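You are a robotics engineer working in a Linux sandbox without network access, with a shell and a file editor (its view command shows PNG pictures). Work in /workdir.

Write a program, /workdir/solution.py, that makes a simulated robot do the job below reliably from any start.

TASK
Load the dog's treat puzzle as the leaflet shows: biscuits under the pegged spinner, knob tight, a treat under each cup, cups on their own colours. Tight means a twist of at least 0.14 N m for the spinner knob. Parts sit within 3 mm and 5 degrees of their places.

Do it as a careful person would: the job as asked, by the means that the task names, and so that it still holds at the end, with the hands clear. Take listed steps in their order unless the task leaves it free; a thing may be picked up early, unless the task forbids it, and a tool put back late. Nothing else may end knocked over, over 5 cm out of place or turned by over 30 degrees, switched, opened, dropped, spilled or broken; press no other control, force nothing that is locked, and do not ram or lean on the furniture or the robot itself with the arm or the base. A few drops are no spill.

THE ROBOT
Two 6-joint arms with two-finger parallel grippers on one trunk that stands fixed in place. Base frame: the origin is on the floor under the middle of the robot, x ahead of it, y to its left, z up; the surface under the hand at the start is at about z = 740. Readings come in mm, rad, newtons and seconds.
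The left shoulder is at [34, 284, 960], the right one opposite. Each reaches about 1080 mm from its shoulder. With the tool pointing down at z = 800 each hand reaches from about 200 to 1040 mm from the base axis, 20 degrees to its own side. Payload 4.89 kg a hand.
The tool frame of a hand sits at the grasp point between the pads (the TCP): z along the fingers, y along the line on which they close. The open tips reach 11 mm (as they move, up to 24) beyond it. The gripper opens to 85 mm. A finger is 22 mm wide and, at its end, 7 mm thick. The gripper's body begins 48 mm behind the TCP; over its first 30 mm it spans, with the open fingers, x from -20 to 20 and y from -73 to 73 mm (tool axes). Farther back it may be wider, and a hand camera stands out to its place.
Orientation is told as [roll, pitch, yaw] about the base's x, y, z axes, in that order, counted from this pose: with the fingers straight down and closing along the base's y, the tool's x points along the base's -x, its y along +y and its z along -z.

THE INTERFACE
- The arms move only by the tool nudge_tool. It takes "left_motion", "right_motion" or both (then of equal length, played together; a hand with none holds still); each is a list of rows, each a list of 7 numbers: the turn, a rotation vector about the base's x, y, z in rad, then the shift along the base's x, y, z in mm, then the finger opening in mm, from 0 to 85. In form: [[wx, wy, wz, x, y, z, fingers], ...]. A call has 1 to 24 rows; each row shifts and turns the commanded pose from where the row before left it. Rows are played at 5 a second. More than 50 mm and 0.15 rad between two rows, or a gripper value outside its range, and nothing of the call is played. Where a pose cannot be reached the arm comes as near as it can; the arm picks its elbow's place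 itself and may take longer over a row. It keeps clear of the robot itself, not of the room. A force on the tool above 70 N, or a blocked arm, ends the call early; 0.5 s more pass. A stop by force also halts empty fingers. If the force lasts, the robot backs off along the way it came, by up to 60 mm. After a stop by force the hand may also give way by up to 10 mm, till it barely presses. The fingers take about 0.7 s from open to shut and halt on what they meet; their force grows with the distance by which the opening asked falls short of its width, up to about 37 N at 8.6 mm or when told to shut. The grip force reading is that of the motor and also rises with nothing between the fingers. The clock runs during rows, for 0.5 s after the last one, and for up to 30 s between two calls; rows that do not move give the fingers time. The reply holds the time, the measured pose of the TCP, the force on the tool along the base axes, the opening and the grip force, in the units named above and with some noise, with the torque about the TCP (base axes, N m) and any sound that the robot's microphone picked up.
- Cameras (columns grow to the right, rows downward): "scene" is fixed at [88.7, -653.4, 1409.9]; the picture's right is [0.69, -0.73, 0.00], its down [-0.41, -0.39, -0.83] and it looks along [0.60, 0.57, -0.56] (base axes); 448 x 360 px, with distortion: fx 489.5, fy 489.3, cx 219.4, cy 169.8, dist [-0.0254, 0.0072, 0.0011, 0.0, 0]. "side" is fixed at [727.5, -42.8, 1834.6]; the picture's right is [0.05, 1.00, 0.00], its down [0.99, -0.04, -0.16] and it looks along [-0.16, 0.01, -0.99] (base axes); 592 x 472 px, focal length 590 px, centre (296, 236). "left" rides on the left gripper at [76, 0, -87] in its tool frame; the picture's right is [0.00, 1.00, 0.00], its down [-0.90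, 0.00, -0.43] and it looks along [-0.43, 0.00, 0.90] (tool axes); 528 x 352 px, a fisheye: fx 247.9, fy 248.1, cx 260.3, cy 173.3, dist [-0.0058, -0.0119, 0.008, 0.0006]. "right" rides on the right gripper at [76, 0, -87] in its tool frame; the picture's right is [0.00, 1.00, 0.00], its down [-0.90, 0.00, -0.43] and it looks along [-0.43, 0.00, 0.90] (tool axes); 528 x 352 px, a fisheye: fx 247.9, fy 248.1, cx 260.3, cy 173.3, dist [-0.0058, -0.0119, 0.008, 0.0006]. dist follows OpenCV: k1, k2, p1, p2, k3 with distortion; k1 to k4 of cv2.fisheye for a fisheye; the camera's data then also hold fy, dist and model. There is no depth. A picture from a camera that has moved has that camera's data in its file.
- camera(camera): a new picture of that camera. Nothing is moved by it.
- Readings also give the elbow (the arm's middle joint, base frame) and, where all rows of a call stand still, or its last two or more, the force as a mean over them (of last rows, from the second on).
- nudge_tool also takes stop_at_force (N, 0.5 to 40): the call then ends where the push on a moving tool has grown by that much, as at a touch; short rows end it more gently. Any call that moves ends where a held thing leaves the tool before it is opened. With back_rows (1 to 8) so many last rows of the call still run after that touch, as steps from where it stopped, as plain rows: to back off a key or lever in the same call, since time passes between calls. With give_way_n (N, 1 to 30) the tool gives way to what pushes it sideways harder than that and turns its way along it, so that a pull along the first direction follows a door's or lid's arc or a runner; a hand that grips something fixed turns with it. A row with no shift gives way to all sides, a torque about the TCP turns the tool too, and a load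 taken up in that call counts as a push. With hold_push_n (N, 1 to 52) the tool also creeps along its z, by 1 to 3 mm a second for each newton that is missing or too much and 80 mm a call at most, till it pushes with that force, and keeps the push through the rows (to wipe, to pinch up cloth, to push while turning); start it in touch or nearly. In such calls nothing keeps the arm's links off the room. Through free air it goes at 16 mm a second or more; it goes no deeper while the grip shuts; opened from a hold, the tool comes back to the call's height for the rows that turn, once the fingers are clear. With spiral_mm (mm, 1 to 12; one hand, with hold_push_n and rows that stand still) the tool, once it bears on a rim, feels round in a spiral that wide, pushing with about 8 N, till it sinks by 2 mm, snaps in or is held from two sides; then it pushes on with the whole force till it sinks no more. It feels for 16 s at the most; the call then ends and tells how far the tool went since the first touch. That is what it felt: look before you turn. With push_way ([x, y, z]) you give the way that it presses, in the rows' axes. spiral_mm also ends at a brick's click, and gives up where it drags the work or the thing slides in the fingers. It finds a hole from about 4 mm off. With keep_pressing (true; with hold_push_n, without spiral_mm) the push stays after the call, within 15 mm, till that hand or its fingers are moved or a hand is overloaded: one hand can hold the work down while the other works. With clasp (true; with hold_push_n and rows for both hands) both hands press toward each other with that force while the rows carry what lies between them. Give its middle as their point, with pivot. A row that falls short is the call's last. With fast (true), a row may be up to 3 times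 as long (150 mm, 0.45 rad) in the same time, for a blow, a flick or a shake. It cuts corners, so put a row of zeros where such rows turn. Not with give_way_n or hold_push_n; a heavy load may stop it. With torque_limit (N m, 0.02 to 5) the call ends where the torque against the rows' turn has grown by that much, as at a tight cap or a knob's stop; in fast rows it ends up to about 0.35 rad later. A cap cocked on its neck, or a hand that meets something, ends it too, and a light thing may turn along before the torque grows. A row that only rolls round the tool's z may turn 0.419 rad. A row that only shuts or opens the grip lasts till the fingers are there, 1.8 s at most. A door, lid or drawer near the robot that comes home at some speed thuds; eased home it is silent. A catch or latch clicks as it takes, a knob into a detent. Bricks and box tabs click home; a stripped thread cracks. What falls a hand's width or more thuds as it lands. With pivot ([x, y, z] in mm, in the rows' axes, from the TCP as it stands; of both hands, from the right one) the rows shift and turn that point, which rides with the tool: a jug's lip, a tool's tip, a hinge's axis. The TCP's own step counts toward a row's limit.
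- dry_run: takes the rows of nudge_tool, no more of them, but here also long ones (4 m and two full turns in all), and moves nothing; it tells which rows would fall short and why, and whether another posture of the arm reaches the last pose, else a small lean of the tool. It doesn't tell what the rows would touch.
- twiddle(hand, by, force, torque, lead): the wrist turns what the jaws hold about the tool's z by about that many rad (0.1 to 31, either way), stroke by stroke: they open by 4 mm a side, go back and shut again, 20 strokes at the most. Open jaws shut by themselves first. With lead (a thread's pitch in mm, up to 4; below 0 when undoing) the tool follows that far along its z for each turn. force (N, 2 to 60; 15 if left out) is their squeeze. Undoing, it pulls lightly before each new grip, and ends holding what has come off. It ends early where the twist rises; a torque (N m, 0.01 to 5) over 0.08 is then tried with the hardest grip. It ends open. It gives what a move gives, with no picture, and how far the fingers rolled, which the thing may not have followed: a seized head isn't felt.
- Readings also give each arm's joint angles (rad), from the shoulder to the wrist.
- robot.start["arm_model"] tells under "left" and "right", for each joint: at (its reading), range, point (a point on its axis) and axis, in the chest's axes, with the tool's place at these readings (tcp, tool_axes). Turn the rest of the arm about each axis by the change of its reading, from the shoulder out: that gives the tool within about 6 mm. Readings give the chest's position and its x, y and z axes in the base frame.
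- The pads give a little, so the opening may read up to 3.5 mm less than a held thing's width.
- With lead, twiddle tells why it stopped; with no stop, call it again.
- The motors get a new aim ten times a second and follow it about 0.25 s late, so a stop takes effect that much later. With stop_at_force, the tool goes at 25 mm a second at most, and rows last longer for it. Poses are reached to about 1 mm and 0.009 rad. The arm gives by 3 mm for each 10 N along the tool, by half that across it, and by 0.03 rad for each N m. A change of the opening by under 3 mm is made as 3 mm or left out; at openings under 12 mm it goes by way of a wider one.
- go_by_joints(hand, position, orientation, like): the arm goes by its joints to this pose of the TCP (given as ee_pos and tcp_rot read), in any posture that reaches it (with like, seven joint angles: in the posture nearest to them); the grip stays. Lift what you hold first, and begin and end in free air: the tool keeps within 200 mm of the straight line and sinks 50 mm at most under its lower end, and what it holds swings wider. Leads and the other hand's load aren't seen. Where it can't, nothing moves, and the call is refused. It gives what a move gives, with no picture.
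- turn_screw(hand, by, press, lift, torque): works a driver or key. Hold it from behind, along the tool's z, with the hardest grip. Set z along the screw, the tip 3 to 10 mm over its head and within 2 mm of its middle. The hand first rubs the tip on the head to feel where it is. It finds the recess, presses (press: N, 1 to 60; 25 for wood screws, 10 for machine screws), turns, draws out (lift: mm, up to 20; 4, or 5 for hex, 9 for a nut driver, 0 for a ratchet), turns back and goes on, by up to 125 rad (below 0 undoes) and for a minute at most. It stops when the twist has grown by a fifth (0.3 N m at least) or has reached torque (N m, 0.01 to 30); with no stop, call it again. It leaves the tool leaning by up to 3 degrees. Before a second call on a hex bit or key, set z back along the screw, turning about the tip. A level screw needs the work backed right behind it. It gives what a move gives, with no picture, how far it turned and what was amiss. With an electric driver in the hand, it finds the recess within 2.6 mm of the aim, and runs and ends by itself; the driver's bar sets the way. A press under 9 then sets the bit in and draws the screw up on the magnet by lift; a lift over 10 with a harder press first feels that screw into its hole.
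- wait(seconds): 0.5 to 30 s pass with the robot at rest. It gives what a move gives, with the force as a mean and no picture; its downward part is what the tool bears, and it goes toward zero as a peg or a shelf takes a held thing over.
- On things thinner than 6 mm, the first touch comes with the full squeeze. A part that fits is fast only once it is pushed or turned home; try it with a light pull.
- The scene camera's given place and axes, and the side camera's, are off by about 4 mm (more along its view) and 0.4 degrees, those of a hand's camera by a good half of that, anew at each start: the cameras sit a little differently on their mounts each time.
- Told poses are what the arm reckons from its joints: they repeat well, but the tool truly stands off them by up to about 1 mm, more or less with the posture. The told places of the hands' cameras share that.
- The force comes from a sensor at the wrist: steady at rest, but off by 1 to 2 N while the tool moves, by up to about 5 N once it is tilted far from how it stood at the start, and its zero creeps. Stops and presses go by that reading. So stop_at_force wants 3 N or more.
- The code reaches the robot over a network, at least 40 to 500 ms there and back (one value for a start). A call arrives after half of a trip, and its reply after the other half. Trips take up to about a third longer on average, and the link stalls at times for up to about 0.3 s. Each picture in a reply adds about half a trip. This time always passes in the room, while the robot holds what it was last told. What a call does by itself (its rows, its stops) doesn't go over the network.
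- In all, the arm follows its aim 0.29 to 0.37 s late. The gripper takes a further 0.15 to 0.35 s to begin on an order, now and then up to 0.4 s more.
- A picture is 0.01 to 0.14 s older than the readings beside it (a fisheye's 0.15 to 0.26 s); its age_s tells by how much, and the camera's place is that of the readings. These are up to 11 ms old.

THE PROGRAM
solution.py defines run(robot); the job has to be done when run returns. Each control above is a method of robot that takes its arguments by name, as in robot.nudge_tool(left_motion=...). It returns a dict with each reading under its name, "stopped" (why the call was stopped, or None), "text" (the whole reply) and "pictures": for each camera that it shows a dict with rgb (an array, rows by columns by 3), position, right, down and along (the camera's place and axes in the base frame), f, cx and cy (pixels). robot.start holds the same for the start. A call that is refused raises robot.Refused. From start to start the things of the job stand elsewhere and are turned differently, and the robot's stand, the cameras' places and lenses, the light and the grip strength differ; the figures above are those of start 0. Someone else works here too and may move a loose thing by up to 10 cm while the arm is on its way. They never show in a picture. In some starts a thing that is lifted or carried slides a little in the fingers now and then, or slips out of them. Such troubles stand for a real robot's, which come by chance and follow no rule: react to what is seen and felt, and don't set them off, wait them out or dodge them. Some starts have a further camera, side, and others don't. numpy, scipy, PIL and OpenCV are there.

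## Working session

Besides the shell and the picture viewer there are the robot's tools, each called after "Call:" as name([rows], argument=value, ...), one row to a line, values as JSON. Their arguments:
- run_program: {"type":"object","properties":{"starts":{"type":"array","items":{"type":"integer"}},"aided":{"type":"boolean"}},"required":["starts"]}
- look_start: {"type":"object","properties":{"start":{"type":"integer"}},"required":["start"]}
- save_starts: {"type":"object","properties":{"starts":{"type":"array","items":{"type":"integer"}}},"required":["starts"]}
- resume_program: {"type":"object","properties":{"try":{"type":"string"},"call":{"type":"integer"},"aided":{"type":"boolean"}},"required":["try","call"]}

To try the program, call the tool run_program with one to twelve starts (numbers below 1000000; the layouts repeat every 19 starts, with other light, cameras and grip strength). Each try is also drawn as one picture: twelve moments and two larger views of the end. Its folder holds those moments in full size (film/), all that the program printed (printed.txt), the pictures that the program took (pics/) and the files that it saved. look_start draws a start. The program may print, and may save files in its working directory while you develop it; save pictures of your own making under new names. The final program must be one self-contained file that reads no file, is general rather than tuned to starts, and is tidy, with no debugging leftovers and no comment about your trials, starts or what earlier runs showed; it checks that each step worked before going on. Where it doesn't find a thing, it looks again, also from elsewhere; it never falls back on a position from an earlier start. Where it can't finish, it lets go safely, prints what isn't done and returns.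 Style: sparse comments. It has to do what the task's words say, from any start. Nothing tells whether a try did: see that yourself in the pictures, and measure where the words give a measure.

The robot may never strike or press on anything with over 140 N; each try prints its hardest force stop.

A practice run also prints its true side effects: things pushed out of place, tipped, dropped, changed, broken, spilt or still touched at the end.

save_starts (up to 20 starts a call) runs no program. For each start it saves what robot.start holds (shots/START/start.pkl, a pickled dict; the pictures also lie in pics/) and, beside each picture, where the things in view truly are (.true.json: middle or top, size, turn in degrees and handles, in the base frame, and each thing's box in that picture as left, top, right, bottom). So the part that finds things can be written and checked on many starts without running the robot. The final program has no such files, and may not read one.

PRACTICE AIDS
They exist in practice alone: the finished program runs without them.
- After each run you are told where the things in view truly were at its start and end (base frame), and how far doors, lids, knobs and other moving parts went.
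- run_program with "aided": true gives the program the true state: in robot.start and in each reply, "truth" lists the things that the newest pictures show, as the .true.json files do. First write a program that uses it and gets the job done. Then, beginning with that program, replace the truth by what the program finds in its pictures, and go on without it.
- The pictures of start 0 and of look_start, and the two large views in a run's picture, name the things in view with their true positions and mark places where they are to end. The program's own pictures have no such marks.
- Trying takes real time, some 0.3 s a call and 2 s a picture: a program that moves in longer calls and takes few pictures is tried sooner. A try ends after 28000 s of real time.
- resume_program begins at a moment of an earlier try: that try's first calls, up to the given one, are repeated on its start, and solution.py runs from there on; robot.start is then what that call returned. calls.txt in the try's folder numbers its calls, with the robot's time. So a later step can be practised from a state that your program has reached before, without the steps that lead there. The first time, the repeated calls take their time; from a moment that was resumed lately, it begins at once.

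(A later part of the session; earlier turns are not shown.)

View /workdir/v/a.png

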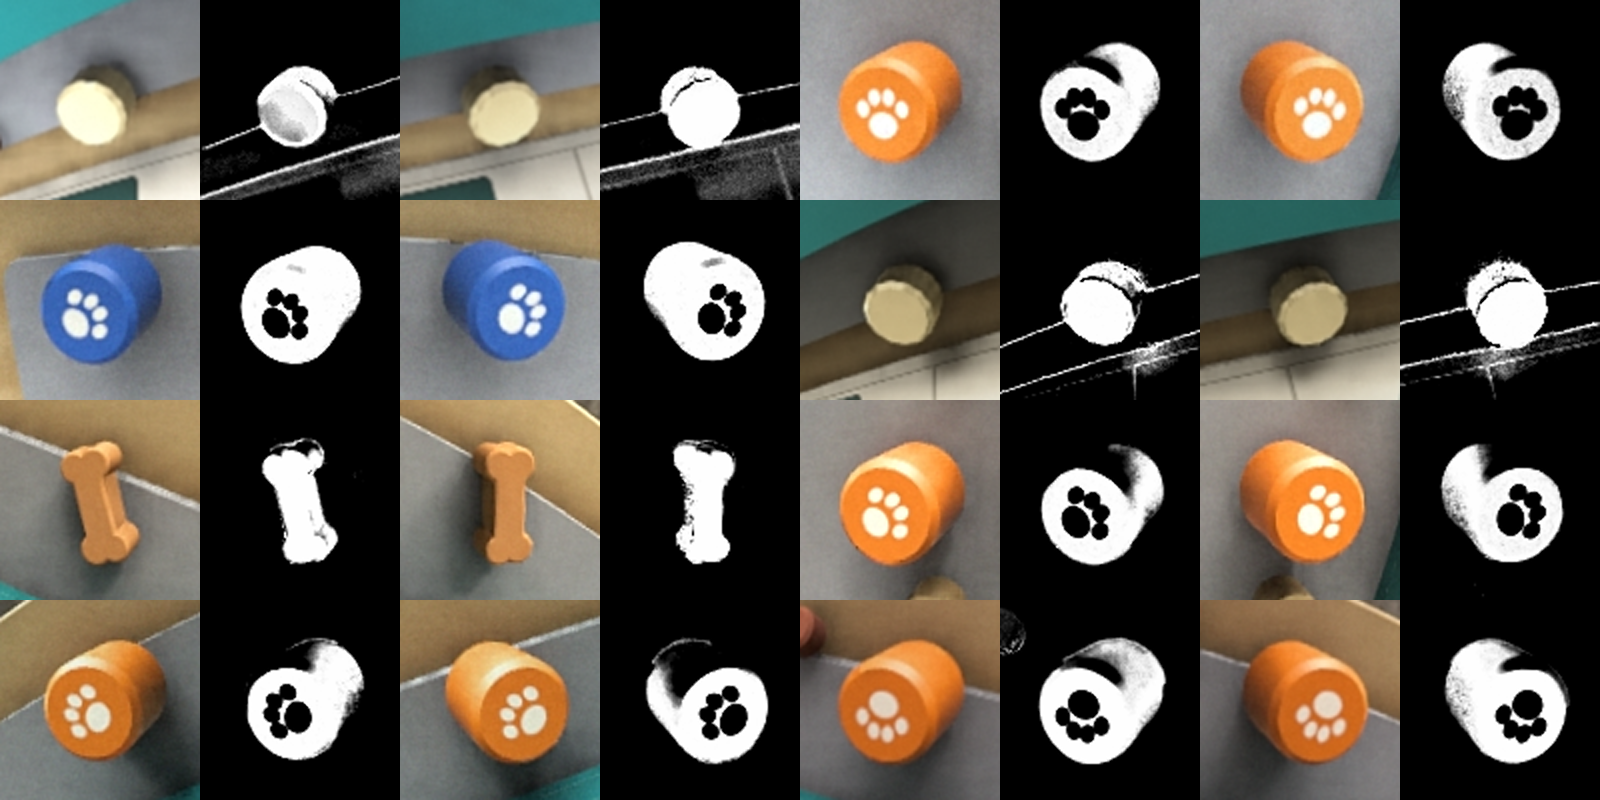

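```bash
cd /workdir; ls; ls dev dev/parts dev/data; wc -l dev/parts/*; cat dev/parts/a_geom.py dev/parts/b_models.py
```

```text
dev
pics
runs
shots
solution.py
start0
v
dev:
cam0.py
collect.py
data
eng.py
lib0.py
meas.py
mont.py
off.py
parts
t1.py
t2.py
t3.py
t4.py
t5.py
t6.py
t7.py
t8.py
truth.py

dev/data:
16.pkl
17.pkl
18.pkl
3.pkl
4.pkl
5.pkl
8.pkl
9.pkl

dev/parts:
a_geom.py
b_models.py
c_vision.py
d_arm.py
e_world.py
   86 dev/parts/a_geom.py
   82 dev/parts/b_models.py
  304 dev/parts/c_vision.py
  121 dev/parts/d_arm.py
  194 dev/parts/e_world.py
  787 total
"""Loads the dog's treat puzzle: biscuits, spinner, knob, peg, treats, cups.

Parts are found with the hand cameras by fitting outline models. Poses are 4x4 matrices in mm.
"""
import cv2
import numpy as np
from scipy import ndimage
from scipy.spatial.transform import Rotation

PI = np.pi
HANDS = ("left", "right")


class Trouble(Exception):
    """A step did not work."""


def note(*items):
    print(*(np.round(i, 2) if isinstance(i, (float, np.floating, np.ndarray)) else i for i in items))


# ---------------------------------------------------------------- geometry

def pose(at=(0, 0, 0), turn=(0, 0, 0)):
    T = np.eye(4)
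    T[:3, :3] = Rotation.from_rotvec(np.array(turn, float)).as_matrix()
    T[:3, 3] = at
    return T


def shift(x=0.0, y=0.0, z=0.0):
    return pose((x, y, z))


def spin(angle):
    return pose(turn=(0, 0, angle))


def inv(T):
    return np.linalg.inv(T)


def apply(T, points):
    return np.asarray(points) @ np.swapaxes(T[..., :3, :3], -1, -2) + T[..., None, :3, 3]


def rotvec(T):
    return Rotation.from_matrix(T[:3, :3]).as_rotvec()


def norm(v):
    return np.linalg.norm(v, axis=-1)


def unit(v):
    return v / (norm(v)[..., None] + 1e-12)


def wrap(angle, period=2 * PI):
    return (angle + period / 2) % period - period / 2


def heading(T):
    return np.arctan2(T[1, 0], T[0, 0])


def circle(r, z, x=0.0, y=0.0, n=48, ry=None):
    a = np.arange(n) * 2 * PI / n
    return np.c_[x + r * np.cos(a), y + (ry or r) * np.sin(a), np.full(n, float(z))]


def lathe(profile, x=0.0, y=0.0):
    return np.vstack([circle(r, z, x, y) for r, z in profile])


def oblong(hx, hy, z, x=0.0, corner=0.01):
    a = np.linspace(0, PI / 2, 5)
    return np.vstack([np.c_[x + sx * (hx - corner) + corner * np.cos(a + k * PI / 2),
                            sy * (hy - corner) + corner * np.sin(a + k * PI / 2), np.full(5, float(z))]
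                      for k, (sx, sy) in enumerate([(1, 1), (-1, 1), (-1, -1), (1, -1)])])


def lattice(xs, ys, zs):
    return np.array([(x, y, z) for x in xs for y in ys for z in zs], float)


# ---------------------------------------------------------------- models

class Shape:
    """Convex solids with their colours, and marks (loop, +1 if light or -1 if dark) on faces."""

    def __init__(self, solids, colours, marks=(), step=1.5, slab=False):
        self.solids, self.marks, self.step, self.slab = solids, marks, step, slab
        self.colours = [colours] * len(solids) if isinstance(colours, str) else colours
        self.points = np.vstack(solids)


def bone(colour, half, x, y, r, waist, holes=(), step=1.5):
    lobes = [lathe([(r, -half), (r, half - 0.4), (r - 0.4, half)], a * x, b * y) for a in (-1, 1) for b in (-1, 1)]
    marks = [(circle(radius, s * half, at), -1) for at, radius in holes for s in (-1, 1)]
    return Shape(lobes + [lattice([-x, x], [-waist, waist], [-half, half])], colour, marks, step)


def cup(colour):
    return Shape([lathe([(20.9, -18), (20.5, 15.2), (18.3, 18)])], colour, step=2)


def base_shape(collars):
    slab = np.vstack([oblong(140, 88, z, corner=12) for z in (-BASE_HEIGHT, -0.4)])
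    rings = [lathe([(16.6, 0), (16.6, 8.7), (15.2, 10)], *at) for at in COLLARS]
    post = [lathe([(7, 0), (7, 14), (6, 15)], POST), lathe([(3.8, 15), (3.8, 25.2), (3, 26)], POST)]
    marks = [(oblong(13.05, 26, 0, x, 1), -1) for x in WELLS] + [(circle(5.15, 0, PEG_HOLE), -1)]
    return Shape([slab] + rings + post, ["base", *collars, "knob", "knob"], marks, 2.5, slab=True)


# The frames of base and mat lie in the middle of their top faces; the base's x points to the collars.
BASE_HEIGHT = 28.0
POST, PEG_HOLE, WELLS = -40.0, -8.0, (-96.0, 16.0)
COLLARS = [(98.0, 55.0), (98.0, 0.0), (98.0, -55.0)]
MAT_HALF, MAT_THICKNESS, TABLE_HEIGHT = (380.0, 145.0), 8.0, 740.0
HOLDER, LEAFLET_FOOT = (180.0, 100.0, 10.0), 163.0
CUPS = ("blue", "orange", "red")
COUNTS = {"biscuit": 2, "spinner": 1, "knob": 1, "peg": 1, "treat": 3, "blue": 1, "orange": 1, "red": 1}
SHAPES = {
    "biscuit": bone("biscuit", 8, 16.7, 4.0, 6.15, 6.3, step=1.2),
    "spinner": bone("spinner", 7, 56, 15, 20.9, 18, [(0, 7.3), (-32, 5.15), (32, 5.15)], 2.5),
    "knob": Shape([lathe([(10, -11), (10, -4.5)]), lathe([(14.9, -4.5), (14.9, 9.5), (13.4, 11)])], "knob",
                  [(circle(4.5, -11), -1)]),
    "peg": Shape([lathe([(3.5, -24.5), (4.5, -23.3), (4.5, 2.7)]), lathe([(8, 2.7), (8, 22.5), (6, 24.5)])], "peg"),
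    "treat": Shape([lathe([(8.1, -8.5), (10, -6.6), (10, 6.6), (8.1, 8.5)])], "treat", step=1.0),
    "holder": Shape([lathe([(12, -10), (12, 9), (11, 10)])], "wood", [(circle(5, 10), -1)]),
    "mat": Shape([np.vstack([oblong(*MAT_HALF, z, corner=12) for z in (-MAT_THICKNESS, 0)])], "grey", step=8),
    **{colour: cup(colour) for colour in CUPS},
}
# Least and greatest area that a part shows, in square mm.
SILHOUETTES = {"biscuit": (650, 1150), "spinner": (6000, 9500), "knob": (560, 900), "peg": (200, 640),
               "treat": (310, 450), **{colour: (1350, 2000) for colour in CUPS}}
PAW = [(0, -4.3, 5.8, 5.0)] + [(s * x, y, 2.5, 3.2) for s in (-1, 1) for x, y in ((2.85, 6.4), (7.9, 2.0))]

# Hue (degrees) and saturation once the mat has been balanced to grey.
COLOURS = {"wood": (58, 0.125), "knob": (71, 0.087), "spinner": (74, 0.32), "biscuit": (41, 0.21),
           "orange": (36, 0.33), "treat": (20, 0.22), "red": (4, 0.41), "blue": (-117, 0.25),
           "peg": (-61, 0.26), "base": (179, 0.25)}

DOWN = np.diag([-1.0, 1.0, -1.0, 1.0])
LENS = np.array([76.0, 0.0, -87.0])
OPEN = 85.0


def tip_reach(opening):
    """How far the fingertips stand beyond the TCP."""
    return np.sqrt(57.5 ** 2 - (opening / 2 - 5.5) ** 2) - 33.0


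def finger_blocks(opening):
    """Fingers, links and palm as point sets in the tool frame, each spanning a convex block."""
    tip, face = tip_reach(opening), opening / 2

    def block(half, lower, upper):
        rims = [lattice(np.linspace(-half, half, 5), np.linspace(y0, y1, 3), [z]) for y0, y1, z in (lower, upper)]
        return np.linspace(*rims, int(abs(upper[2] - lower[2]) / 6) + 2).reshape(-1, 3)

    side = [block(11, (face, face + 7, tip), (face, face + 15, tip - 36)),
            block(13.5, (face + 1, face + 16, tip - 37), (face + 3, face + 32, tip - 54)),
            block(19.5, (face + 1, face + 32, tip - 46), (6, 62, -85))]
    return side + [b * [1, -1, 1] for b in side] + [block(22, (-36, 36, -70), (-36, 36, -80))]
```

```bash
cd /workdir; cat dev/parts/c_vision.py
```

```text
# ---------------------------------------------------------------- vision

def chroma(rgb):
    total = rgb.sum(-1) + 10
    return (rgb[..., 0] - rgb[..., 1]) / total, (rgb[..., 1] - rgb[..., 2]) / total


def tint(colour):
    hue, full = COLOURS[colour]
    return full * np.array([np.cos(np.radians(hue)), np.sin(np.radians(hue))])


def likeness(rgb, colour):
    """0 to 1: how well pixels match a colour, whatever their brightness."""
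    u, v = chroma(rgb)
    if colour == "grey":
        return np.clip((0.08 - np.hypot(u, v)) / 0.04, 0, 1)
    full, (a, b), wood = COLOURS[colour][1], unit(tint(colour)), tint("wood")
    along, across = u * a + v * b, v * a - u * b
    like = (np.exp(-0.5 * (across / (0.012 + 0.1 * full)) ** 4)
            * np.clip(4 * along / full - 1.3, 0, 1) * np.clip((1.3 * full + 0.06 - along) / 0.04, 0, 1))
    if colour == "wood":
        return like
    away = (tint(colour) - wood) / norm(tint(colour) - wood) ** 2
    return like * np.clip(2.5 * ((u - wood[0]) * away[0] + (v - wood[1]) * away[1]) - 0.7, 0, 1)


class Camera:
    """What is learnt about a hand camera: the error of its mount and its colour balance."""

    def __init__(self):
        self.mount, self.gain = np.zeros(6), np.ones(3, np.float32)


class View:
    """One fisheye picture with the pose of the hand that took it."""

    def __init__(self, picture, camera, tool, opening):
        self.camera, self.tool = camera, tool
        self.rgb = np.asarray(picture["rgb"], np.float32)
        axes = np.array([picture[k] for k in ("right", "down", "along")]).T
        self.told = pose(picture["position"], Rotation.from_matrix(axes).as_rotvec())
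        self.focal = np.array([picture["f"], picture["fy"]])
        self.centre = np.array([picture["cx"], picture["cy"]]) + 0.3
        self.lens = [*picture["dist"][::-1], 1]
        rows, columns = np.indices(self.rgb.shape[:2])
        self.blind = (np.hypot(columns - self.centre[0], rows - self.centre[1]) > 255).astype(np.uint8)
        self.blind[:2] = self.blind[-2:] = 1
        self.blind |= self.stencil([apply(tool, block) for block in finger_blocks(opening)], 1 if camera.mount.any() else 9)

    @property
    def T(self):
        return self.told @ pose(self.camera.mount[:3], self.camera.mount[3:])

    @property
    def eye(self):
        return self.T[:3, 3]

    def pixels(self, Q):
        r = np.hypot(Q[..., 0], Q[..., 1]) + 1e-9
        t = np.arctan2(r, Q[..., 2])
        return self.centre + self.focal * Q[..., :2] * (t * np.polyval(self.lens, t * t) / r)[..., None]

    def project(self, points):
        return self.pixels(apply(inv(self.T), points))

    def ray(self, pixel):
        m = (pixel - self.centre) / self.focal
        t = norm(m)
        for _ in range(4):
            t = norm(m) / np.polyval(self.lens, t * t)
        return self.T[:3, :3] @ np.r_[unit(m) * np.sin(t), np.cos(t)]

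    def sample(self, grid):
        grid = grid.astype(np.float32)
        return np.maximum(cv2.remap(self.rgb, grid[..., 0], grid[..., 1], cv2.INTER_CUBIC), 0) * self.camera.gain

    def stencil(self, solids, grow):
        mask = np.zeros(self.rgb.shape[:2], np.uint8)
        for solid in solids:
            cv2.fillConvexPoly(mask, cv2.convexHull(self.project(solid).round().astype(np.int32)), 1)
        return cv2.dilate(mask, np.ones((2 * grow + 1,) * 2, np.uint8))

    def shows(self, pixels, blind=None):
        blind = self.blind if blind is None else blind
        at = np.clip(pixels.round().astype(int), 0, np.array(blind.shape[::-1]) - 1)
        return blind[at[..., 1], at[..., 0]] == 0

    def blobs(self, colour, scale):
        """Patches of a colour as (ray, solid angle, saturation, cut off); scale is the least width in px."""
        rgb = cv2.blur(self.rgb, (2, 2)) * self.camera.gain
        mask = ((likeness(rgb, colour) > 0.5) & (self.blind == 0)).astype(np.uint8)
        kernel = cv2.getStructuringElement(cv2.MORPH_ELLIPSE, (scale, scale))
        if colour in CUPS or colour in ("spinner", "knob"):
            mask = ndimage.binary_fill_holes(cv2.morphologyEx(mask, cv2.MORPH_CLOSE, kernel)).astype(np.uint8)
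        count, labels, stats, middles = cv2.connectedComponentsWithStats(cv2.morphologyEx(mask, cv2.MORPH_OPEN, kernel))
        cut = set(labels[cv2.dilate(self.blind, np.ones((5, 5), np.uint8)) > 0])
        return [(self.ray(middles[k] - 0.5), stats[k, 4] / self.focal.prod(),
                 np.percentile(np.hypot(*chroma(rgb[labels == k])), 70), k in cut)
                for k in range(1, count) if stats[k, 4] > 25]


def walk(loop, step):
    """Evenly spaced points along a closed loop, with their directions."""
    edges = np.roll(loop, -1, 0) - loop
    run = np.r_[0, np.cumsum(norm(edges))]
    n = max(int(run[-1] / step), 16)
    s = (np.arange(n) + 0.5) * run[-1] / n
    k = np.searchsorted(run, s) - 1
    return loop[k] + unit(edges[k]) * (s - run[k])[:, None], unit(edges[k])


def outline(shape, eye):
    """The shape's visible contour points and directions, with the index of their solid or mark."""
    ahead = unit(unit(shape.points - eye).mean(0))
    right = unit(np.cross(ahead, np.eye(3)[np.argmin(abs(ahead))]))
    plane = np.array([right, np.cross(ahead, right)]).T

    def flat(P):
        return (P - eye) @ plane / np.maximum((P - eye) @ ahead, 1)[:, None]

    loops = [s[cv2.convexHull(np.float32(1000 * flat(s)), returnPoints=False)[:, 0]] for s in shape.solids]
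    hulls = [flat(loop) for loop in loops]
    solids = len(loops)
    loops += [loop[::-1] if eye[2] > loop[0, 2] else loop for loop, _ in shape.marks]
    points, ways = zip(*[walk(loop, shape.step) for loop in loops])
    part = np.concatenate([np.full(len(p), i) for i, p in enumerate(points)])
    points, ways = np.vstack(points), np.vstack(ways)
    marked = part >= solids
    keep = ~marked | ((eye[2] - points[:, 2]) * np.sign(points[:, 2] + 0.01) > 0.35 * norm(eye - points))
    seen = flat(points)
    for i in range(shape.slab, solids):
        edge = unit(np.roll(hulls[i], -1, 0) - hulls[i])
        inward = np.c_[-edge[:, 1], edge[:, 0]]
        covered = (seen @ inward.T - (hulls[i] * inward).sum(1)).min(1) > -0.005
        keep &= ~(covered & (part != i) & (~marked | shape.slab))
    return points[keep], ways[keep], part[keep]


def find_edges(view, shape, T, reach, blind):
    """Looks across the projected outline for the true edge; gives points, normals, pixels, quality."""
    C = inv(view.T) @ T
    points, ways, part = outline(shape, inv(C)[:3, 3])
    at = view.pixels(apply(C, points))
    way = unit(view.pixels(apply(C, points + 0.1 * ways)) - at)
    normal = np.c_[way[:, 1], -way[:, 0]]
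    shown = view.shows(at, blind) & view.shows(at + 2 * normal, blind) & view.shows(at - 2 * normal, blind)
    points, part, at, normal = points[shown], part[shown], at[shown], normal[shown]
    if not len(at):
        return points, normal, at, np.zeros(0)
    t = np.arange(-reach - 3, reach + 3.1, 0.5)
    rgb = view.sample(at[:, None] + t[:, None] * normal[:, None])

    def fall(signal):
        total = np.cumsum(signal, 1)
        return ((total[:, 5:-5] - total[:, :-10]) - (total[:, 10:] - total[:, 5:-5])) / 5

    step = np.zeros((len(at), len(t) - 10))
    for i in np.unique(part):
        own = rgb[part == i]
        if i < len(shape.solids):
            step[part == i] = fall(likeness(own, shape.colours[i]))
        else:
            around = likeness(own, shape.colours[0])[:, 10:]
            step[part == i] = np.clip(2.5 * shape.marks[i - len(shape.solids)][1] * fall(np.log(own.sum(-1) + 20)), 0, 1) * around
    t = t[5:-5] + 0.25
    slope = norm(rgb[:, 7:-3] - rgb[:, 4:-6]) + 1e-6
    n = np.arange(len(at))
    k = (np.clip(step, 0, 1) ** 2 * np.sqrt(slope) * np.exp(-0.3 * (t / reach) ** 2))[:, 1:-1].argmax(1) + 1
    quality = np.clip(step[n, k], 0, 1)
    for _ in range(2):
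        k = np.clip(k + (slope[n, k + 1] > slope[n, k]) - (slope[n, k - 1] > slope[n, k]), 1, len(t) - 2)
    a, b, c = slope[n, k - 1], slope[n, k], slope[n, k + 1]
    offset = t[k] + np.clip(0.25 * (a - c) / np.minimum(a - 2 * b + c, -1e-6), -0.5, 0.5)
    return points, normal, at + offset[:, None] * normal, np.clip(2.5 * quality - 0.4, 0, 1)


FREE = (30, 30, 10, 0.4, 0.4, 0.6)
FLAT = (30, 30, 0.02, 2e-4, 2e-4, 0.6)
UPRIGHT = (30, 30, 20, 2e-4, 2e-4, 0.6)
COARSE, FINE = (12, 8, 5, 3, 2, 1.5), (5, 3, 2, 1.5)
MOUNT_SLACK = np.array([3, 3, 3, 0.005, 0.005, 0.005])


def fit(shape, T, views, slack=FREE, reaches=FINE, axes=np.eye(3), covers=(), calibrate=False):
    """Moves a shape onto its outlines in the views; returns the pose and the share of outline matched.

    slack limits the shift and turn along the given axes; covers are solids that hide the shape.
    With calibrate, the mount of the views' camera is corrected too.
    """
    blinds = [view.blind | view.stencil(covers, 2) if len(covers) else view.blind for view in views]
    start, move, mount = T, np.zeros(6), views[0].camera.mount
    stiff = 1 / np.r_[slack, MOUNT_SLACK if calibrate else []] ** 2
    score = 0.0
    for reach in reaches:
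        found = [find_edges(view, shape, T, reach, blind) for view, blind in zip(views, blinds)]
        quality = np.concatenate([edges[3] for edges in found])
        if quality.sum() < 8:
            return T, 0.0
        for _ in range(3):
            J, miss = [], []
            for view, (points, normal, target, _) in zip(views, found):
                C, P = view.T, apply(T, points)
                Q = apply(inv(C), P)
                here = view.pixels(Q)
                g = ((view.pixels(Q + 0.01 * np.eye(3)[:, None]) - here) * normal).sum(-1).T / 0.01
                world = g @ C[:3, :3].T
                J.append(np.c_[world @ axes, np.cross(P - T[:3, 3], world) @ axes, -g, -np.cross(Q, g)])
                miss.append(((here - target) * normal).sum(1))
            J, miss = np.vstack(J)[:, :len(stiff)], np.concatenate(miss)
            weight = quality / (1 + (miss / (0.35 * reach)) ** 2) / max(0.5 * reach, 1) ** 2
            state = np.r_[move, mount][:len(stiff)]
            change = -np.linalg.solve(J.T * weight @ J + np.diag(stiff), J.T @ (weight * miss) + stiff * state)
            move += change[:6]
            if calibrate:
                mount += change[6:]
            T = pose(start[:3, 3] + axes @ move[:3], axes @ move[3:]) @ shift(*-start[:3, 3]) @ start
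        score = float(np.mean(quality * np.exp(-0.5 * (miss / 0.9) ** 2)))
    return T, score


def read_paw(T, views):
    """Turns a cup's pose so that the toes of its paw print point along y; also tells how clear it is."""
    radius, angle = np.meshgrid(np.arange(1, 13), np.radians(np.arange(360)), indexing="ij")
    x, y = radius * np.cos(angle), radius * np.sin(angle)
    paw = np.any([np.hypot((x - a) / ra, (y - b) / rb) < 1 for a, b, ra, rb in PAW], 0) * np.sqrt(radius)
    paw = paw - paw.mean()
    best = (0.0, 0)
    for view in views:
        grid = view.project(apply(T, np.stack([x, y, 0 * x + 18], -1)))
        if unit(view.eye - T[:3, 3]) @ T[:3, 2] < 0.35 or not view.shows(grid).all():
            continue
        white = view.sample(grid).min(-1)
        white = (white - np.percentile(white, 20)) * np.sqrt(radius)
        white -= white.mean()
        match = np.fft.irfft(np.fft.rfft(white) * np.conj(np.fft.rfft(paw))).sum(0)
        best = max(best, (match.max() / (norm(white.ravel()) * norm(paw.ravel()) + 1e-9), match.argmax()))
    return T @ spin(np.radians(best[1])), best[0]


def best_rectangle(views, half, z, value, turns):
    """Pose of the level rectangle with high values inside and low ones around, from a plan view."""
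    cell, origin = 4.0, np.array([300.0, -700.0])
    x, y = origin[:, None, None] + cell * np.indices((230, 350))
    total, count = np.zeros(x.shape), np.zeros(x.shape)
    for view in views:
        grid = view.project(np.stack([x, y, 0 * x + z], -1))
        weight = view.shows(grid) / np.hypot(np.hypot(x - view.eye[0], y - view.eye[1]), 300) ** 4 * 1e10
        total += weight * value(view.sample(grid))
        count += weight
    plan = np.float32(total / (count + 0.02))
    size = np.round(2 * np.array(half[::-1]) / cell).astype(int) | 1
    best = (-np.inf, None)
    for turn in turns:
        M = cv2.getRotationMatrix2D((175, 115), -np.degrees(turn), 1) + [[0, 0, 35], [0, 0, 95]]
        turned = cv2.warpAffine(plan, M, (420, 420))
        inner, outer = (cv2.boxFilter(turned, -1, tuple(map(int, s)), normalize=False) for s in (size, size + 10))
        score = inner / size.prod() - (outer - inner) / ((size + 10).prod() - size.prod())
        row, column = np.unravel_index(score.argmax(), score.shape)
        if score.max() > best[0]:
            at = origin + cell * (cv2.invertAffineTransform(M) @ [column, row, 1])[::-1]
            best = (score.max(), pose((*at, z), (0, 0, turn)))
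    return best[1], best[0]


def rests(kind):
    """The ways in which a part can lie on a flat surface."""
    side, over = pose(turn=(PI / 2, 0, 0)), pose(turn=(PI, 0, 0))
    if kind == "spinner":
        return [spin(k * PI / 5) for k in range(5)]
    if kind == "biscuit":
        return [spin(k * PI / 4) @ T for T in (np.eye(4), side) for k in range(4)]
    if kind == "treat":
        return [np.eye(4)] + [spin(k * PI / 4) @ side for k in range(4)]
    return [np.eye(4), over] + [spin(k * PI / 3) @ side for k in range(6)]


def recognise(kind, at, views, floor):
    """Best pose of a part near a point, out of all the ways it can lie; floor gives surface heights."""
    shape = SHAPES[kind]

    def judged(T, score):
        points = apply(T, shape.points)
        sunk = np.percentile(floor(points) - points[:, 2], 98)
        doubt = 0.03 * np.clip(abs(sunk) - 2, 0, 5) + 0.04 * (abs(T[2, 2]) < 0.7)
        if kind in CUPS:
            T, paw = read_paw(T, views)
            doubt += 0.15 * (paw < 0.7) + 0.1 * (paw < 0.7 and T[2, 2] > 0.7)
        elif kind in ("knob", "peg"):
            doubt += 0.06 * (T[2, 2] < -0.7)
        return T, score - doubt

    tried = []
    for rest in rests(kind):
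        tried.append(judged(*fit(shape, shift(*at) @ rest, views, FREE, (10, 6, 3, 2))))
        if tried[-1][1] > 0.8 and kind != "treat":
            break
    tried.sort(key=lambda pair: -pair[1])
    T, score = max((judged(*fit(shape, T, views)) for T, _ in tried[:3]), key=lambda pair: pair[1])
    if kind in ("biscuit", "spinner", "treat") and T[2, 2] < 0:
        T = T @ pose(turn=(PI, 0, 0))
    return T, score
```

```bash
cd /workdir; cat dev/parts/d_arm.py dev/parts/e_world.py
```

```text
# ---------------------------------------------------------------- arms

def tool_pose(at, yaw, lean=0.0):
    """Fingers down, turned by yaw; a positive lean points them away from the camera's side."""
    return pose(at, (0, 0, yaw)) @ pose(turn=(0, -lean, 0)) @ DOWN


def raised(T, z):
    return shift(z=z - T[2, 3]) @ T


class Arm:
    def __init__(self, job, name):
        self.job, self.name = job, name
        self.side = 1 if name == "left" else -1
        start = job.robot.start
        model = start["arm_model"][name]
        points, across = np.array(model["point"]), np.array(model["axis"][1])
        self.shoulder = points[0] + start["chest position"]
        self.offset = (points[6] - points[0]) @ across
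        roll = np.array(model["axis"][6])
        wrist = points[6] + roll * ((points[5] - points[6]) @ roll)
        links = np.diff(np.vstack([points[[1, 3, 4]], wrist, model["tcp"]]), axis=0)
        upper, fore, self.wrist, self.last_link = norm(links - np.outer(links @ across, across))
        self.length = upper + fore
        self.camera = Camera()
        self.lift = 0.0
        self.opening = OPEN
        self.held = None

    def read(self, what):
        return np.array(self.job.reading[f"{self.name}_{what}"])

    @property
    def T(self):
        return pose(self.read("ee_pos"), Rotation.from_euler("xyz", self.read("tcp_rot")).as_rotvec()) @ DOWN

    def posture(self, T):
        """Spare reach, direction of the arm's plane and the hand's yaw against that plane."""
        z = T[..., :3, 2]
        w = T[..., :3, 3] - self.last_link * z - self.shoulder
        out = np.arctan2(w[..., 1], w[..., 0]) - np.arcsin(np.clip(self.offset / norm(w[..., :2]), -1, 1))
        across = np.stack([-np.sin(out), np.cos(out), 0 * out], -1)
        spare = self.length - norm(w - self.offset * across - self.wrist * unit(np.cross(z, across)))
        yaw = np.arctan2(-T[..., 1, 0] - T[..., 0, 1], T[..., 1, 1] - T[..., 0, 0])
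        return spare, out, wrap(yaw - out)

    def strain(self, T):
        """Cost of holding these tool poses; infinite where the arm cannot."""
        spare, _, yaw = self.posture(T)
        lean = np.arccos(np.clip(-T[..., 2, 2], -1, 1))
        cost = np.clip(30 - spare, 0, None) / 12 + 0.15 * yaw ** 2 + 1.5 * lean ** 2
        return np.where((spare > 8) & (abs(yaw) < 2.8 - 0.5 * lean) & (lean < 1.25), cost, np.inf)

    def coordinates(self, T):
        _, out, yaw = self.posture(T)
        return np.r_[T[:3, 3], rotvec(T @ DOWN @ spin(-out - yaw)), out + yaw]

    def between(self, start, end, step):
        """Poses on the way from start to end, with the wrist turning the way its stop allows."""
        a, b = self.coordinates(start), self.coordinates(end)
        n = int(np.ceil(max(norm(b[:3] - a[:3]) / step, (norm(b[3:6] - a[3:6]) + abs(b[6] - a[6])) / 0.135, 1)))
        return [pose(c[:3], c[3:6]) @ spin(c[6]) @ DOWN for c in np.linspace(a, b, n + 1)[1:]]

    def within_reach(self, T):
        for _ in range(4):
            spare, out, _ = self.posture(T)
            T = shift(np.cos(out) * min(spare - 6, 0), np.sin(out) * min(spare - 6, 0)) @ T
        return T

    def rows(self, targets, step):
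        rows, last = [], self.T
        for target in targets:
            for T in self.between(last, target, step):
                rows.append([*rotvec(T @ inv(last)).tolist(), *(T[:3, 3] - last[:3, 3]).tolist(), self.opening])
                last = T
        return rows

    def play(self, rows, **options):
        for i in range(0, len(rows), 24):
            stopped = self.job.call("nudge_tool", **{self.name + "_motion": rows[i:i + 24]}, **options)
            if stopped:
                return stopped
        return None

    def pause(self, n=1):
        return [[0, 0, 0, 0, 0, 0, self.opening]] * n

    def go(self, *targets, step=45.0):
        """Moves through free air and checks the arrival."""
        for _ in range(3):
            stopped = self.play(self.rows(targets, step) + self.pause())
            if stopped:
                raise Trouble(f"{self.name} arm: {stopped}")
            miss = inv(targets[-1]) @ self.T
            if norm(miss[:3, 3]) < 3 and norm(rotvec(miss)) < 0.03:
                return
            targets = targets[-1:]
        raise Trouble(f"{self.name} arm fell short")

    def feel(self, target, force=4.0, step=2.5):
        """Moves slowly until something is touched; returns the way that is left."""
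        self.play(self.rows([target], step), stop_at_force=force)
        return norm(target[:3, 3] - self.T[:3, 3])

    def fingers(self, opening):
        self.opening = float(np.clip(opening, 0, OPEN))
        self.play(self.pause(3))
        return float(self.read("grip_width"))

    def look(self):
        picture = self.job.robot.camera(camera=self.name)["pictures"][self.name]
        return View(picture, self.camera, self.T, float(self.read("grip_width")))

    def view_pose(self, point, yaw, lean, distance, ahead=0.25, side=0.0):
        """Tool pose from which the camera sees the point, clear of the fingers."""
        T = tool_pose((0, 0, 0), self.posture(tool_pose(point, 0))[1] + yaw, lean)
        T[:3, 3] = point - T[:3, :3] @ (LENS + distance * unit(np.array([-np.sin(ahead), side, np.cos(ahead)])))
        return T


# ---------------------------------------------------------------- the scene

class Thing:
    def __init__(self, kind, T, score):
        self.kind, self.T, self.score = kind, T, score

    @property
    def at(self):
        return self.T[:3, 3]

    def solids(self):
        return [apply(self.T, solid) for solid in SHAPES[self.kind].solids]


class Slot:
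    """A part's place on the base, and the thing that has been put there."""

    def __init__(self, kind, local):
        self.kind, self.local, self.thing = kind, local, None


class Ground:
    """Height map of everything on the table, with three widths of safety margin."""

    CELL, ORIGIN, SIZE = 1.5, np.array([200.0, -800.0]), (800, 1070)

    def __init__(self, table, solids):
        plan = np.full(self.SIZE, table, np.float32)
        for solid in sorted(solids, key=lambda s: s[:, 2].max()):
            corners = np.round((solid[:, 1::-1] - self.ORIGIN[::-1]) / self.CELL).astype(np.int32)
            cv2.fillConvexPoly(plan, cv2.convexHull(corners), float(solid[:, 2].max()))
        self.maps = [plan] + [cv2.dilate(plan, cv2.getStructuringElement(cv2.MORPH_ELLIPSE, (n, n))) for n in (3, 7, 15)]

    def depth(self, points, margins=(1,)):
        """How far each set of points must rise to be above everything, for each margin."""
        cell = np.clip(np.round((points[..., :2] - self.ORIGIN) / self.CELL).astype(int), 0, np.array(self.SIZE) - 1)
        index = cell[..., 0] * self.SIZE[1] + cell[..., 1]
        return [(self.maps[m].ravel()[index] - points[..., 2]).max(-1) for m in margins]


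class Scene:
    """Where the mat, the base and the parts were last seen."""

    def __init__(self):
        self.base = self.mat = self.holder = None
        self.base_shape = base_shape(CUPS)
        self.table = TABLE_HEIGHT
        self.things, self.slots = [], []

    def find_fixtures(self, views):
        """Finds the base and the mat, and balances the cameras' colours on the mat."""
        top = self.table + MAT_THICKNESS + BASE_HEIGHT
        base, score = best_rectangle(views, (140, 88), top, lambda c: likeness(c, "base"), np.arange(0, PI, 0.05))
        if score < 0.3:
            raise Trouble("the puzzle base is not in view")
        around = apply(base, np.vstack([walk(oblong(140 + d, 88 + d, -BASE_HEIGHT), 8)[0] for d in (20, 35)]))
        for camera in {view.camera for view in views}:
            rgb = np.vstack([v.sample(v.project(around)[None])[0][v.shows(v.project(around))] for v in views if v.camera is camera])
            rgb = rgb[(np.hypot(*chroma(rgb)) < 0.08) & (rgb.min(1) > 30) & (rgb.max(1) < 245)]
            if len(rgb) > 30:
                camera.gain /= np.median(rgb / rgb.mean(1, keepdims=True), 0)
        self.base = max((fit(self.base_shape, base @ spin(a), views, UPRIGHT, COARSE) for a in (0, PI)), key=lambda p: p[1])[0]
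        mat, _ = best_rectangle(views, MAT_HALF, self.base[2, 3] - BASE_HEIGHT, lambda c: 1 - likeness(c, "wood"), np.arange(-PI, 0, 0.02))
        self.mat = mat

    def refine_fixtures(self, views, top):
        self.table = top - BASE_HEIGHT - MAT_THICKNESS
        self.mat = fit(SHAPES["mat"], raised(self.mat, top - BASE_HEIGHT), views, FLAT, COARSE)[0]
        guesses = [self.mat @ spin(a) @ shift(*HOLDER) for a in (0, PI)]
        self.holder = Thing("holder", *max((fit(SHAPES["holder"], T, views, (3, 3) + FLAT[2:]) for T in guesses), key=lambda p: p[1]))

    def lay_out_slots(self, views):
        """The leaflet's steps in order; each cup's place is the collar of its colour."""
        collars = []
        for at in COLLARS:
            ring = apply(self.base, circle(14.5, 9, *at))
            collars.append(max(CUPS, key=lambda c: sum((likeness(v.sample(v.project(ring)[None]), c) * v.shows(v.project(ring))).sum() for v in views)))
        if len(set(collars)) < len(CUPS):
            raise Trouble("the collars' colours are unclear")
        self.base_shape = base_shape(collars)
        self.slots = ([Slot("biscuit", shift(x, 0, -10) @ spin(PI / 2)) for x in WELLS]
                      + [Slot("spinner", shift(POST, 0, 7)), Slot("knob", shift(POST, 0, 26)), Slot("peg", shift(PEG_HOLE, 0, 11.3))]
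                      + [Slot("treat", shift(*at, 8.5)) for at in COLLARS]
                      + [Slot(colour, shift(*at, 18)) for colour, at in zip(collars, COLLARS)])

    def placed(self):
        return [slot.thing for slot in self.slots if slot.thing]

    def move_base(self, T):
        for thing in self.placed():
            thing.T = T @ inv(self.base) @ thing.T
        self.base = T

    def refit_base(self, views, covers=()):
        """Corrects the base's pose from nearby views; false if it is not where it was."""
        covers = [*covers, *(solid for thing in self.placed() for solid in thing.solids())]
        T, score = fit(self.base_shape, self.base, views, (30, 30, 0.5) + FLAT[3:], (8, 4, 2, 1.5), covers=covers)
        note("base", score, (inv(self.base) @ T)[:3, 3], np.degrees(heading(inv(self.base) @ T)))
        if score > 0.55:
            self.move_base(T)
        return score > 0.55

    def floor(self, points):
        """Height of the table, mat or base under points."""
        on_mat = (abs(apply(inv(self.mat), points)[..., :2]) < MAT_HALF).all(-1)
        on_base = (abs(apply(inv(self.base), points)[..., :2]) < (140, 88)).all(-1)
        return np.where(on_base, self.table + MAT_THICKNESS + BASE_HEIGHT, self.table + MAT_THICKNESS * on_mat)

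    def ground(self, without=None):
        solids = [apply(self.mat, SHAPES["mat"].points)] + [apply(raised(self.base, self.table + MAT_THICKNESS + BASE_HEIGHT), s) for s in self.base_shape.solids]
        for thing in self.things + self.placed() + [self.holder]:
            if thing and thing is not without:
                solids += thing.solids()
        for back in range(0, 140, 3):
            solids.append(apply(self.mat, lattice([-290, 290], [LEAFLET_FOOT + back, LEAFLET_FOOT + 210], [2 * back - 5])))
        return Ground(self.table, solids)

    def sightings(self, kind, view):
        """Rays of the patches in a view that could be a loose part of this kind, with their places."""
        least, most = SILHOUETTES[kind]
        found = []
        for ray, solid_angle, saturation, cut in view.blobs(kind, 3 if view.eye[2] - self.table > 300 else 5):
            if ray[2] > -0.45:
                continue
            at = view.eye + ray * (self.table + 20 - view.eye[2]) / ray[2]
            x, y, _ = apply(inv(self.mat), [at])[0]
            area = solid_angle * norm(at - view.eye) ** 2
            in_leaflet = abs(x) < 290 and y > LEAFLET_FOOT + 12
            if in_leaflet or abs(x) > MAT_HALF[0] + 250 or abs(y) > MAT_HALF[1] + 250:
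                continue
            if least * (0.3 if cut else 0.5) < area < 1.6 * most and abs(saturation / COLOURS[kind][1] - 1) < 0.3:
                taken = [thing.at for thing in self.placed() if thing.kind == kind] + [self.holder.at]
                if kind == "knob":
                    taken.append(apply(self.base, [(POST, 0, 14)])[0])
                if kind in CUPS and area < 1.3 * least:
                    taken += list(apply(self.base, [(*collar, 5) for collar in COLLARS]))
                if all(norm(np.cross(point - view.eye, ray)) > 9 for point in taken):
                    found.append((view, ray, at, cut))
        return found

    def candidates(self, kind, views):
        """Points where a loose part of this kind seems to be, each with the views that show it best."""
        left = sorted((s for view in views for s in self.sightings(kind, view)), key=lambda s: (s[3], norm(s[2] - s[0].eye)))
        reach = 40 if kind == "spinner" else 14
        while left:
            group, (view, ray, at, _) = [left[0]], left[0]
            line = view.eye + np.outer((self.table + np.arange(5, 70, 3) - view.eye[2]) / ray[2], ray)
            for other in views:
                gaps = [(norm(np.cross(line - other.eye, s[1])).min(), i) for i, s in enumerate(left) if s[0] is other]
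                if other is not view and gaps and min(gaps)[0] < reach:
                    group.append(left[min(gaps)[1]])
            left = [s for s in left if not any(s is member for member in group)]
            across = [(np.eye(3) - np.outer(s[1], s[1])) * (0.1 if s[3] else 1) for s in group]
            at = np.linalg.solve(sum(across) + 0.005 * np.eye(3), sum(A @ s[0].eye for A, s in zip(across, group)) + 0.005 * at)
            showing = sorted((v for v in views if v.shows(v.project(at + circle(6, 0, n=6))).all()), key=lambda v: norm(v.eye - at))
            if showing:
                yield at, showing[:3]

    def update(self, views, wanted=None):
        """Brings the list of loose parts up to date with what the views show."""
        for kind, count in COUNTS.items():
            known = [thing for thing in self.things if thing.kind == kind]
            count -= sum(thing.kind == kind for thing in self.placed())
            seen = []
            for at, showing in self.candidates(kind, views) if count else ():
                same = [thing for thing in known if norm(thing.at - at) < 9 and thing is not wanted]
                if same:
                    seen.append(same[0])
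                else:
                    seen.append(Thing(kind, *recognise(kind, at, showing, self.floor)))
                    note("  seen", kind, seen[-1].at, seen[-1].T[2, 2], seen[-1].score)
            seen = sorted((thing for thing in seen if thing.score > 0.3), key=lambda thing: -thing.score)
            for thing in known:
                ring = thing.at + circle(25, 0, n=8)
                plain = sum(v.shows(v.project(ring)).all() and unit(v.eye - thing.at)[2] > 0.75 for v in views)
                if thing is not wanted and plain < 2:
                    seen.append(thing)
            kept = []
            for thing in seen:
                if all(norm(thing.at - other.at) > 16 for other in kept):
                    kept.append(thing)
            self.things = [thing for thing in self.things if thing.kind != kind] + kept[:count + 1]

    def settle(self, thing):
        """Sets a part that stands flat on the mat or the table to that surface's known height."""
        points = apply(thing.T, SHAPES[thing.kind].points)
        floors = self.floor(points)
        floor = floors.max()
        if thing.T[2, 2] > np.cos(0.17 if np.ptp(floors) == 0 else 0.06) and abs(thing.at[2] + SHAPES[thing.kind].points[:, 2].min() - floor) < 3.5:
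            thing.T = pose((*thing.at[:2], floor - SHAPES[thing.kind].points[:, 2].min()), (0, 0, heading(thing.T)))
            return True
        return False
```

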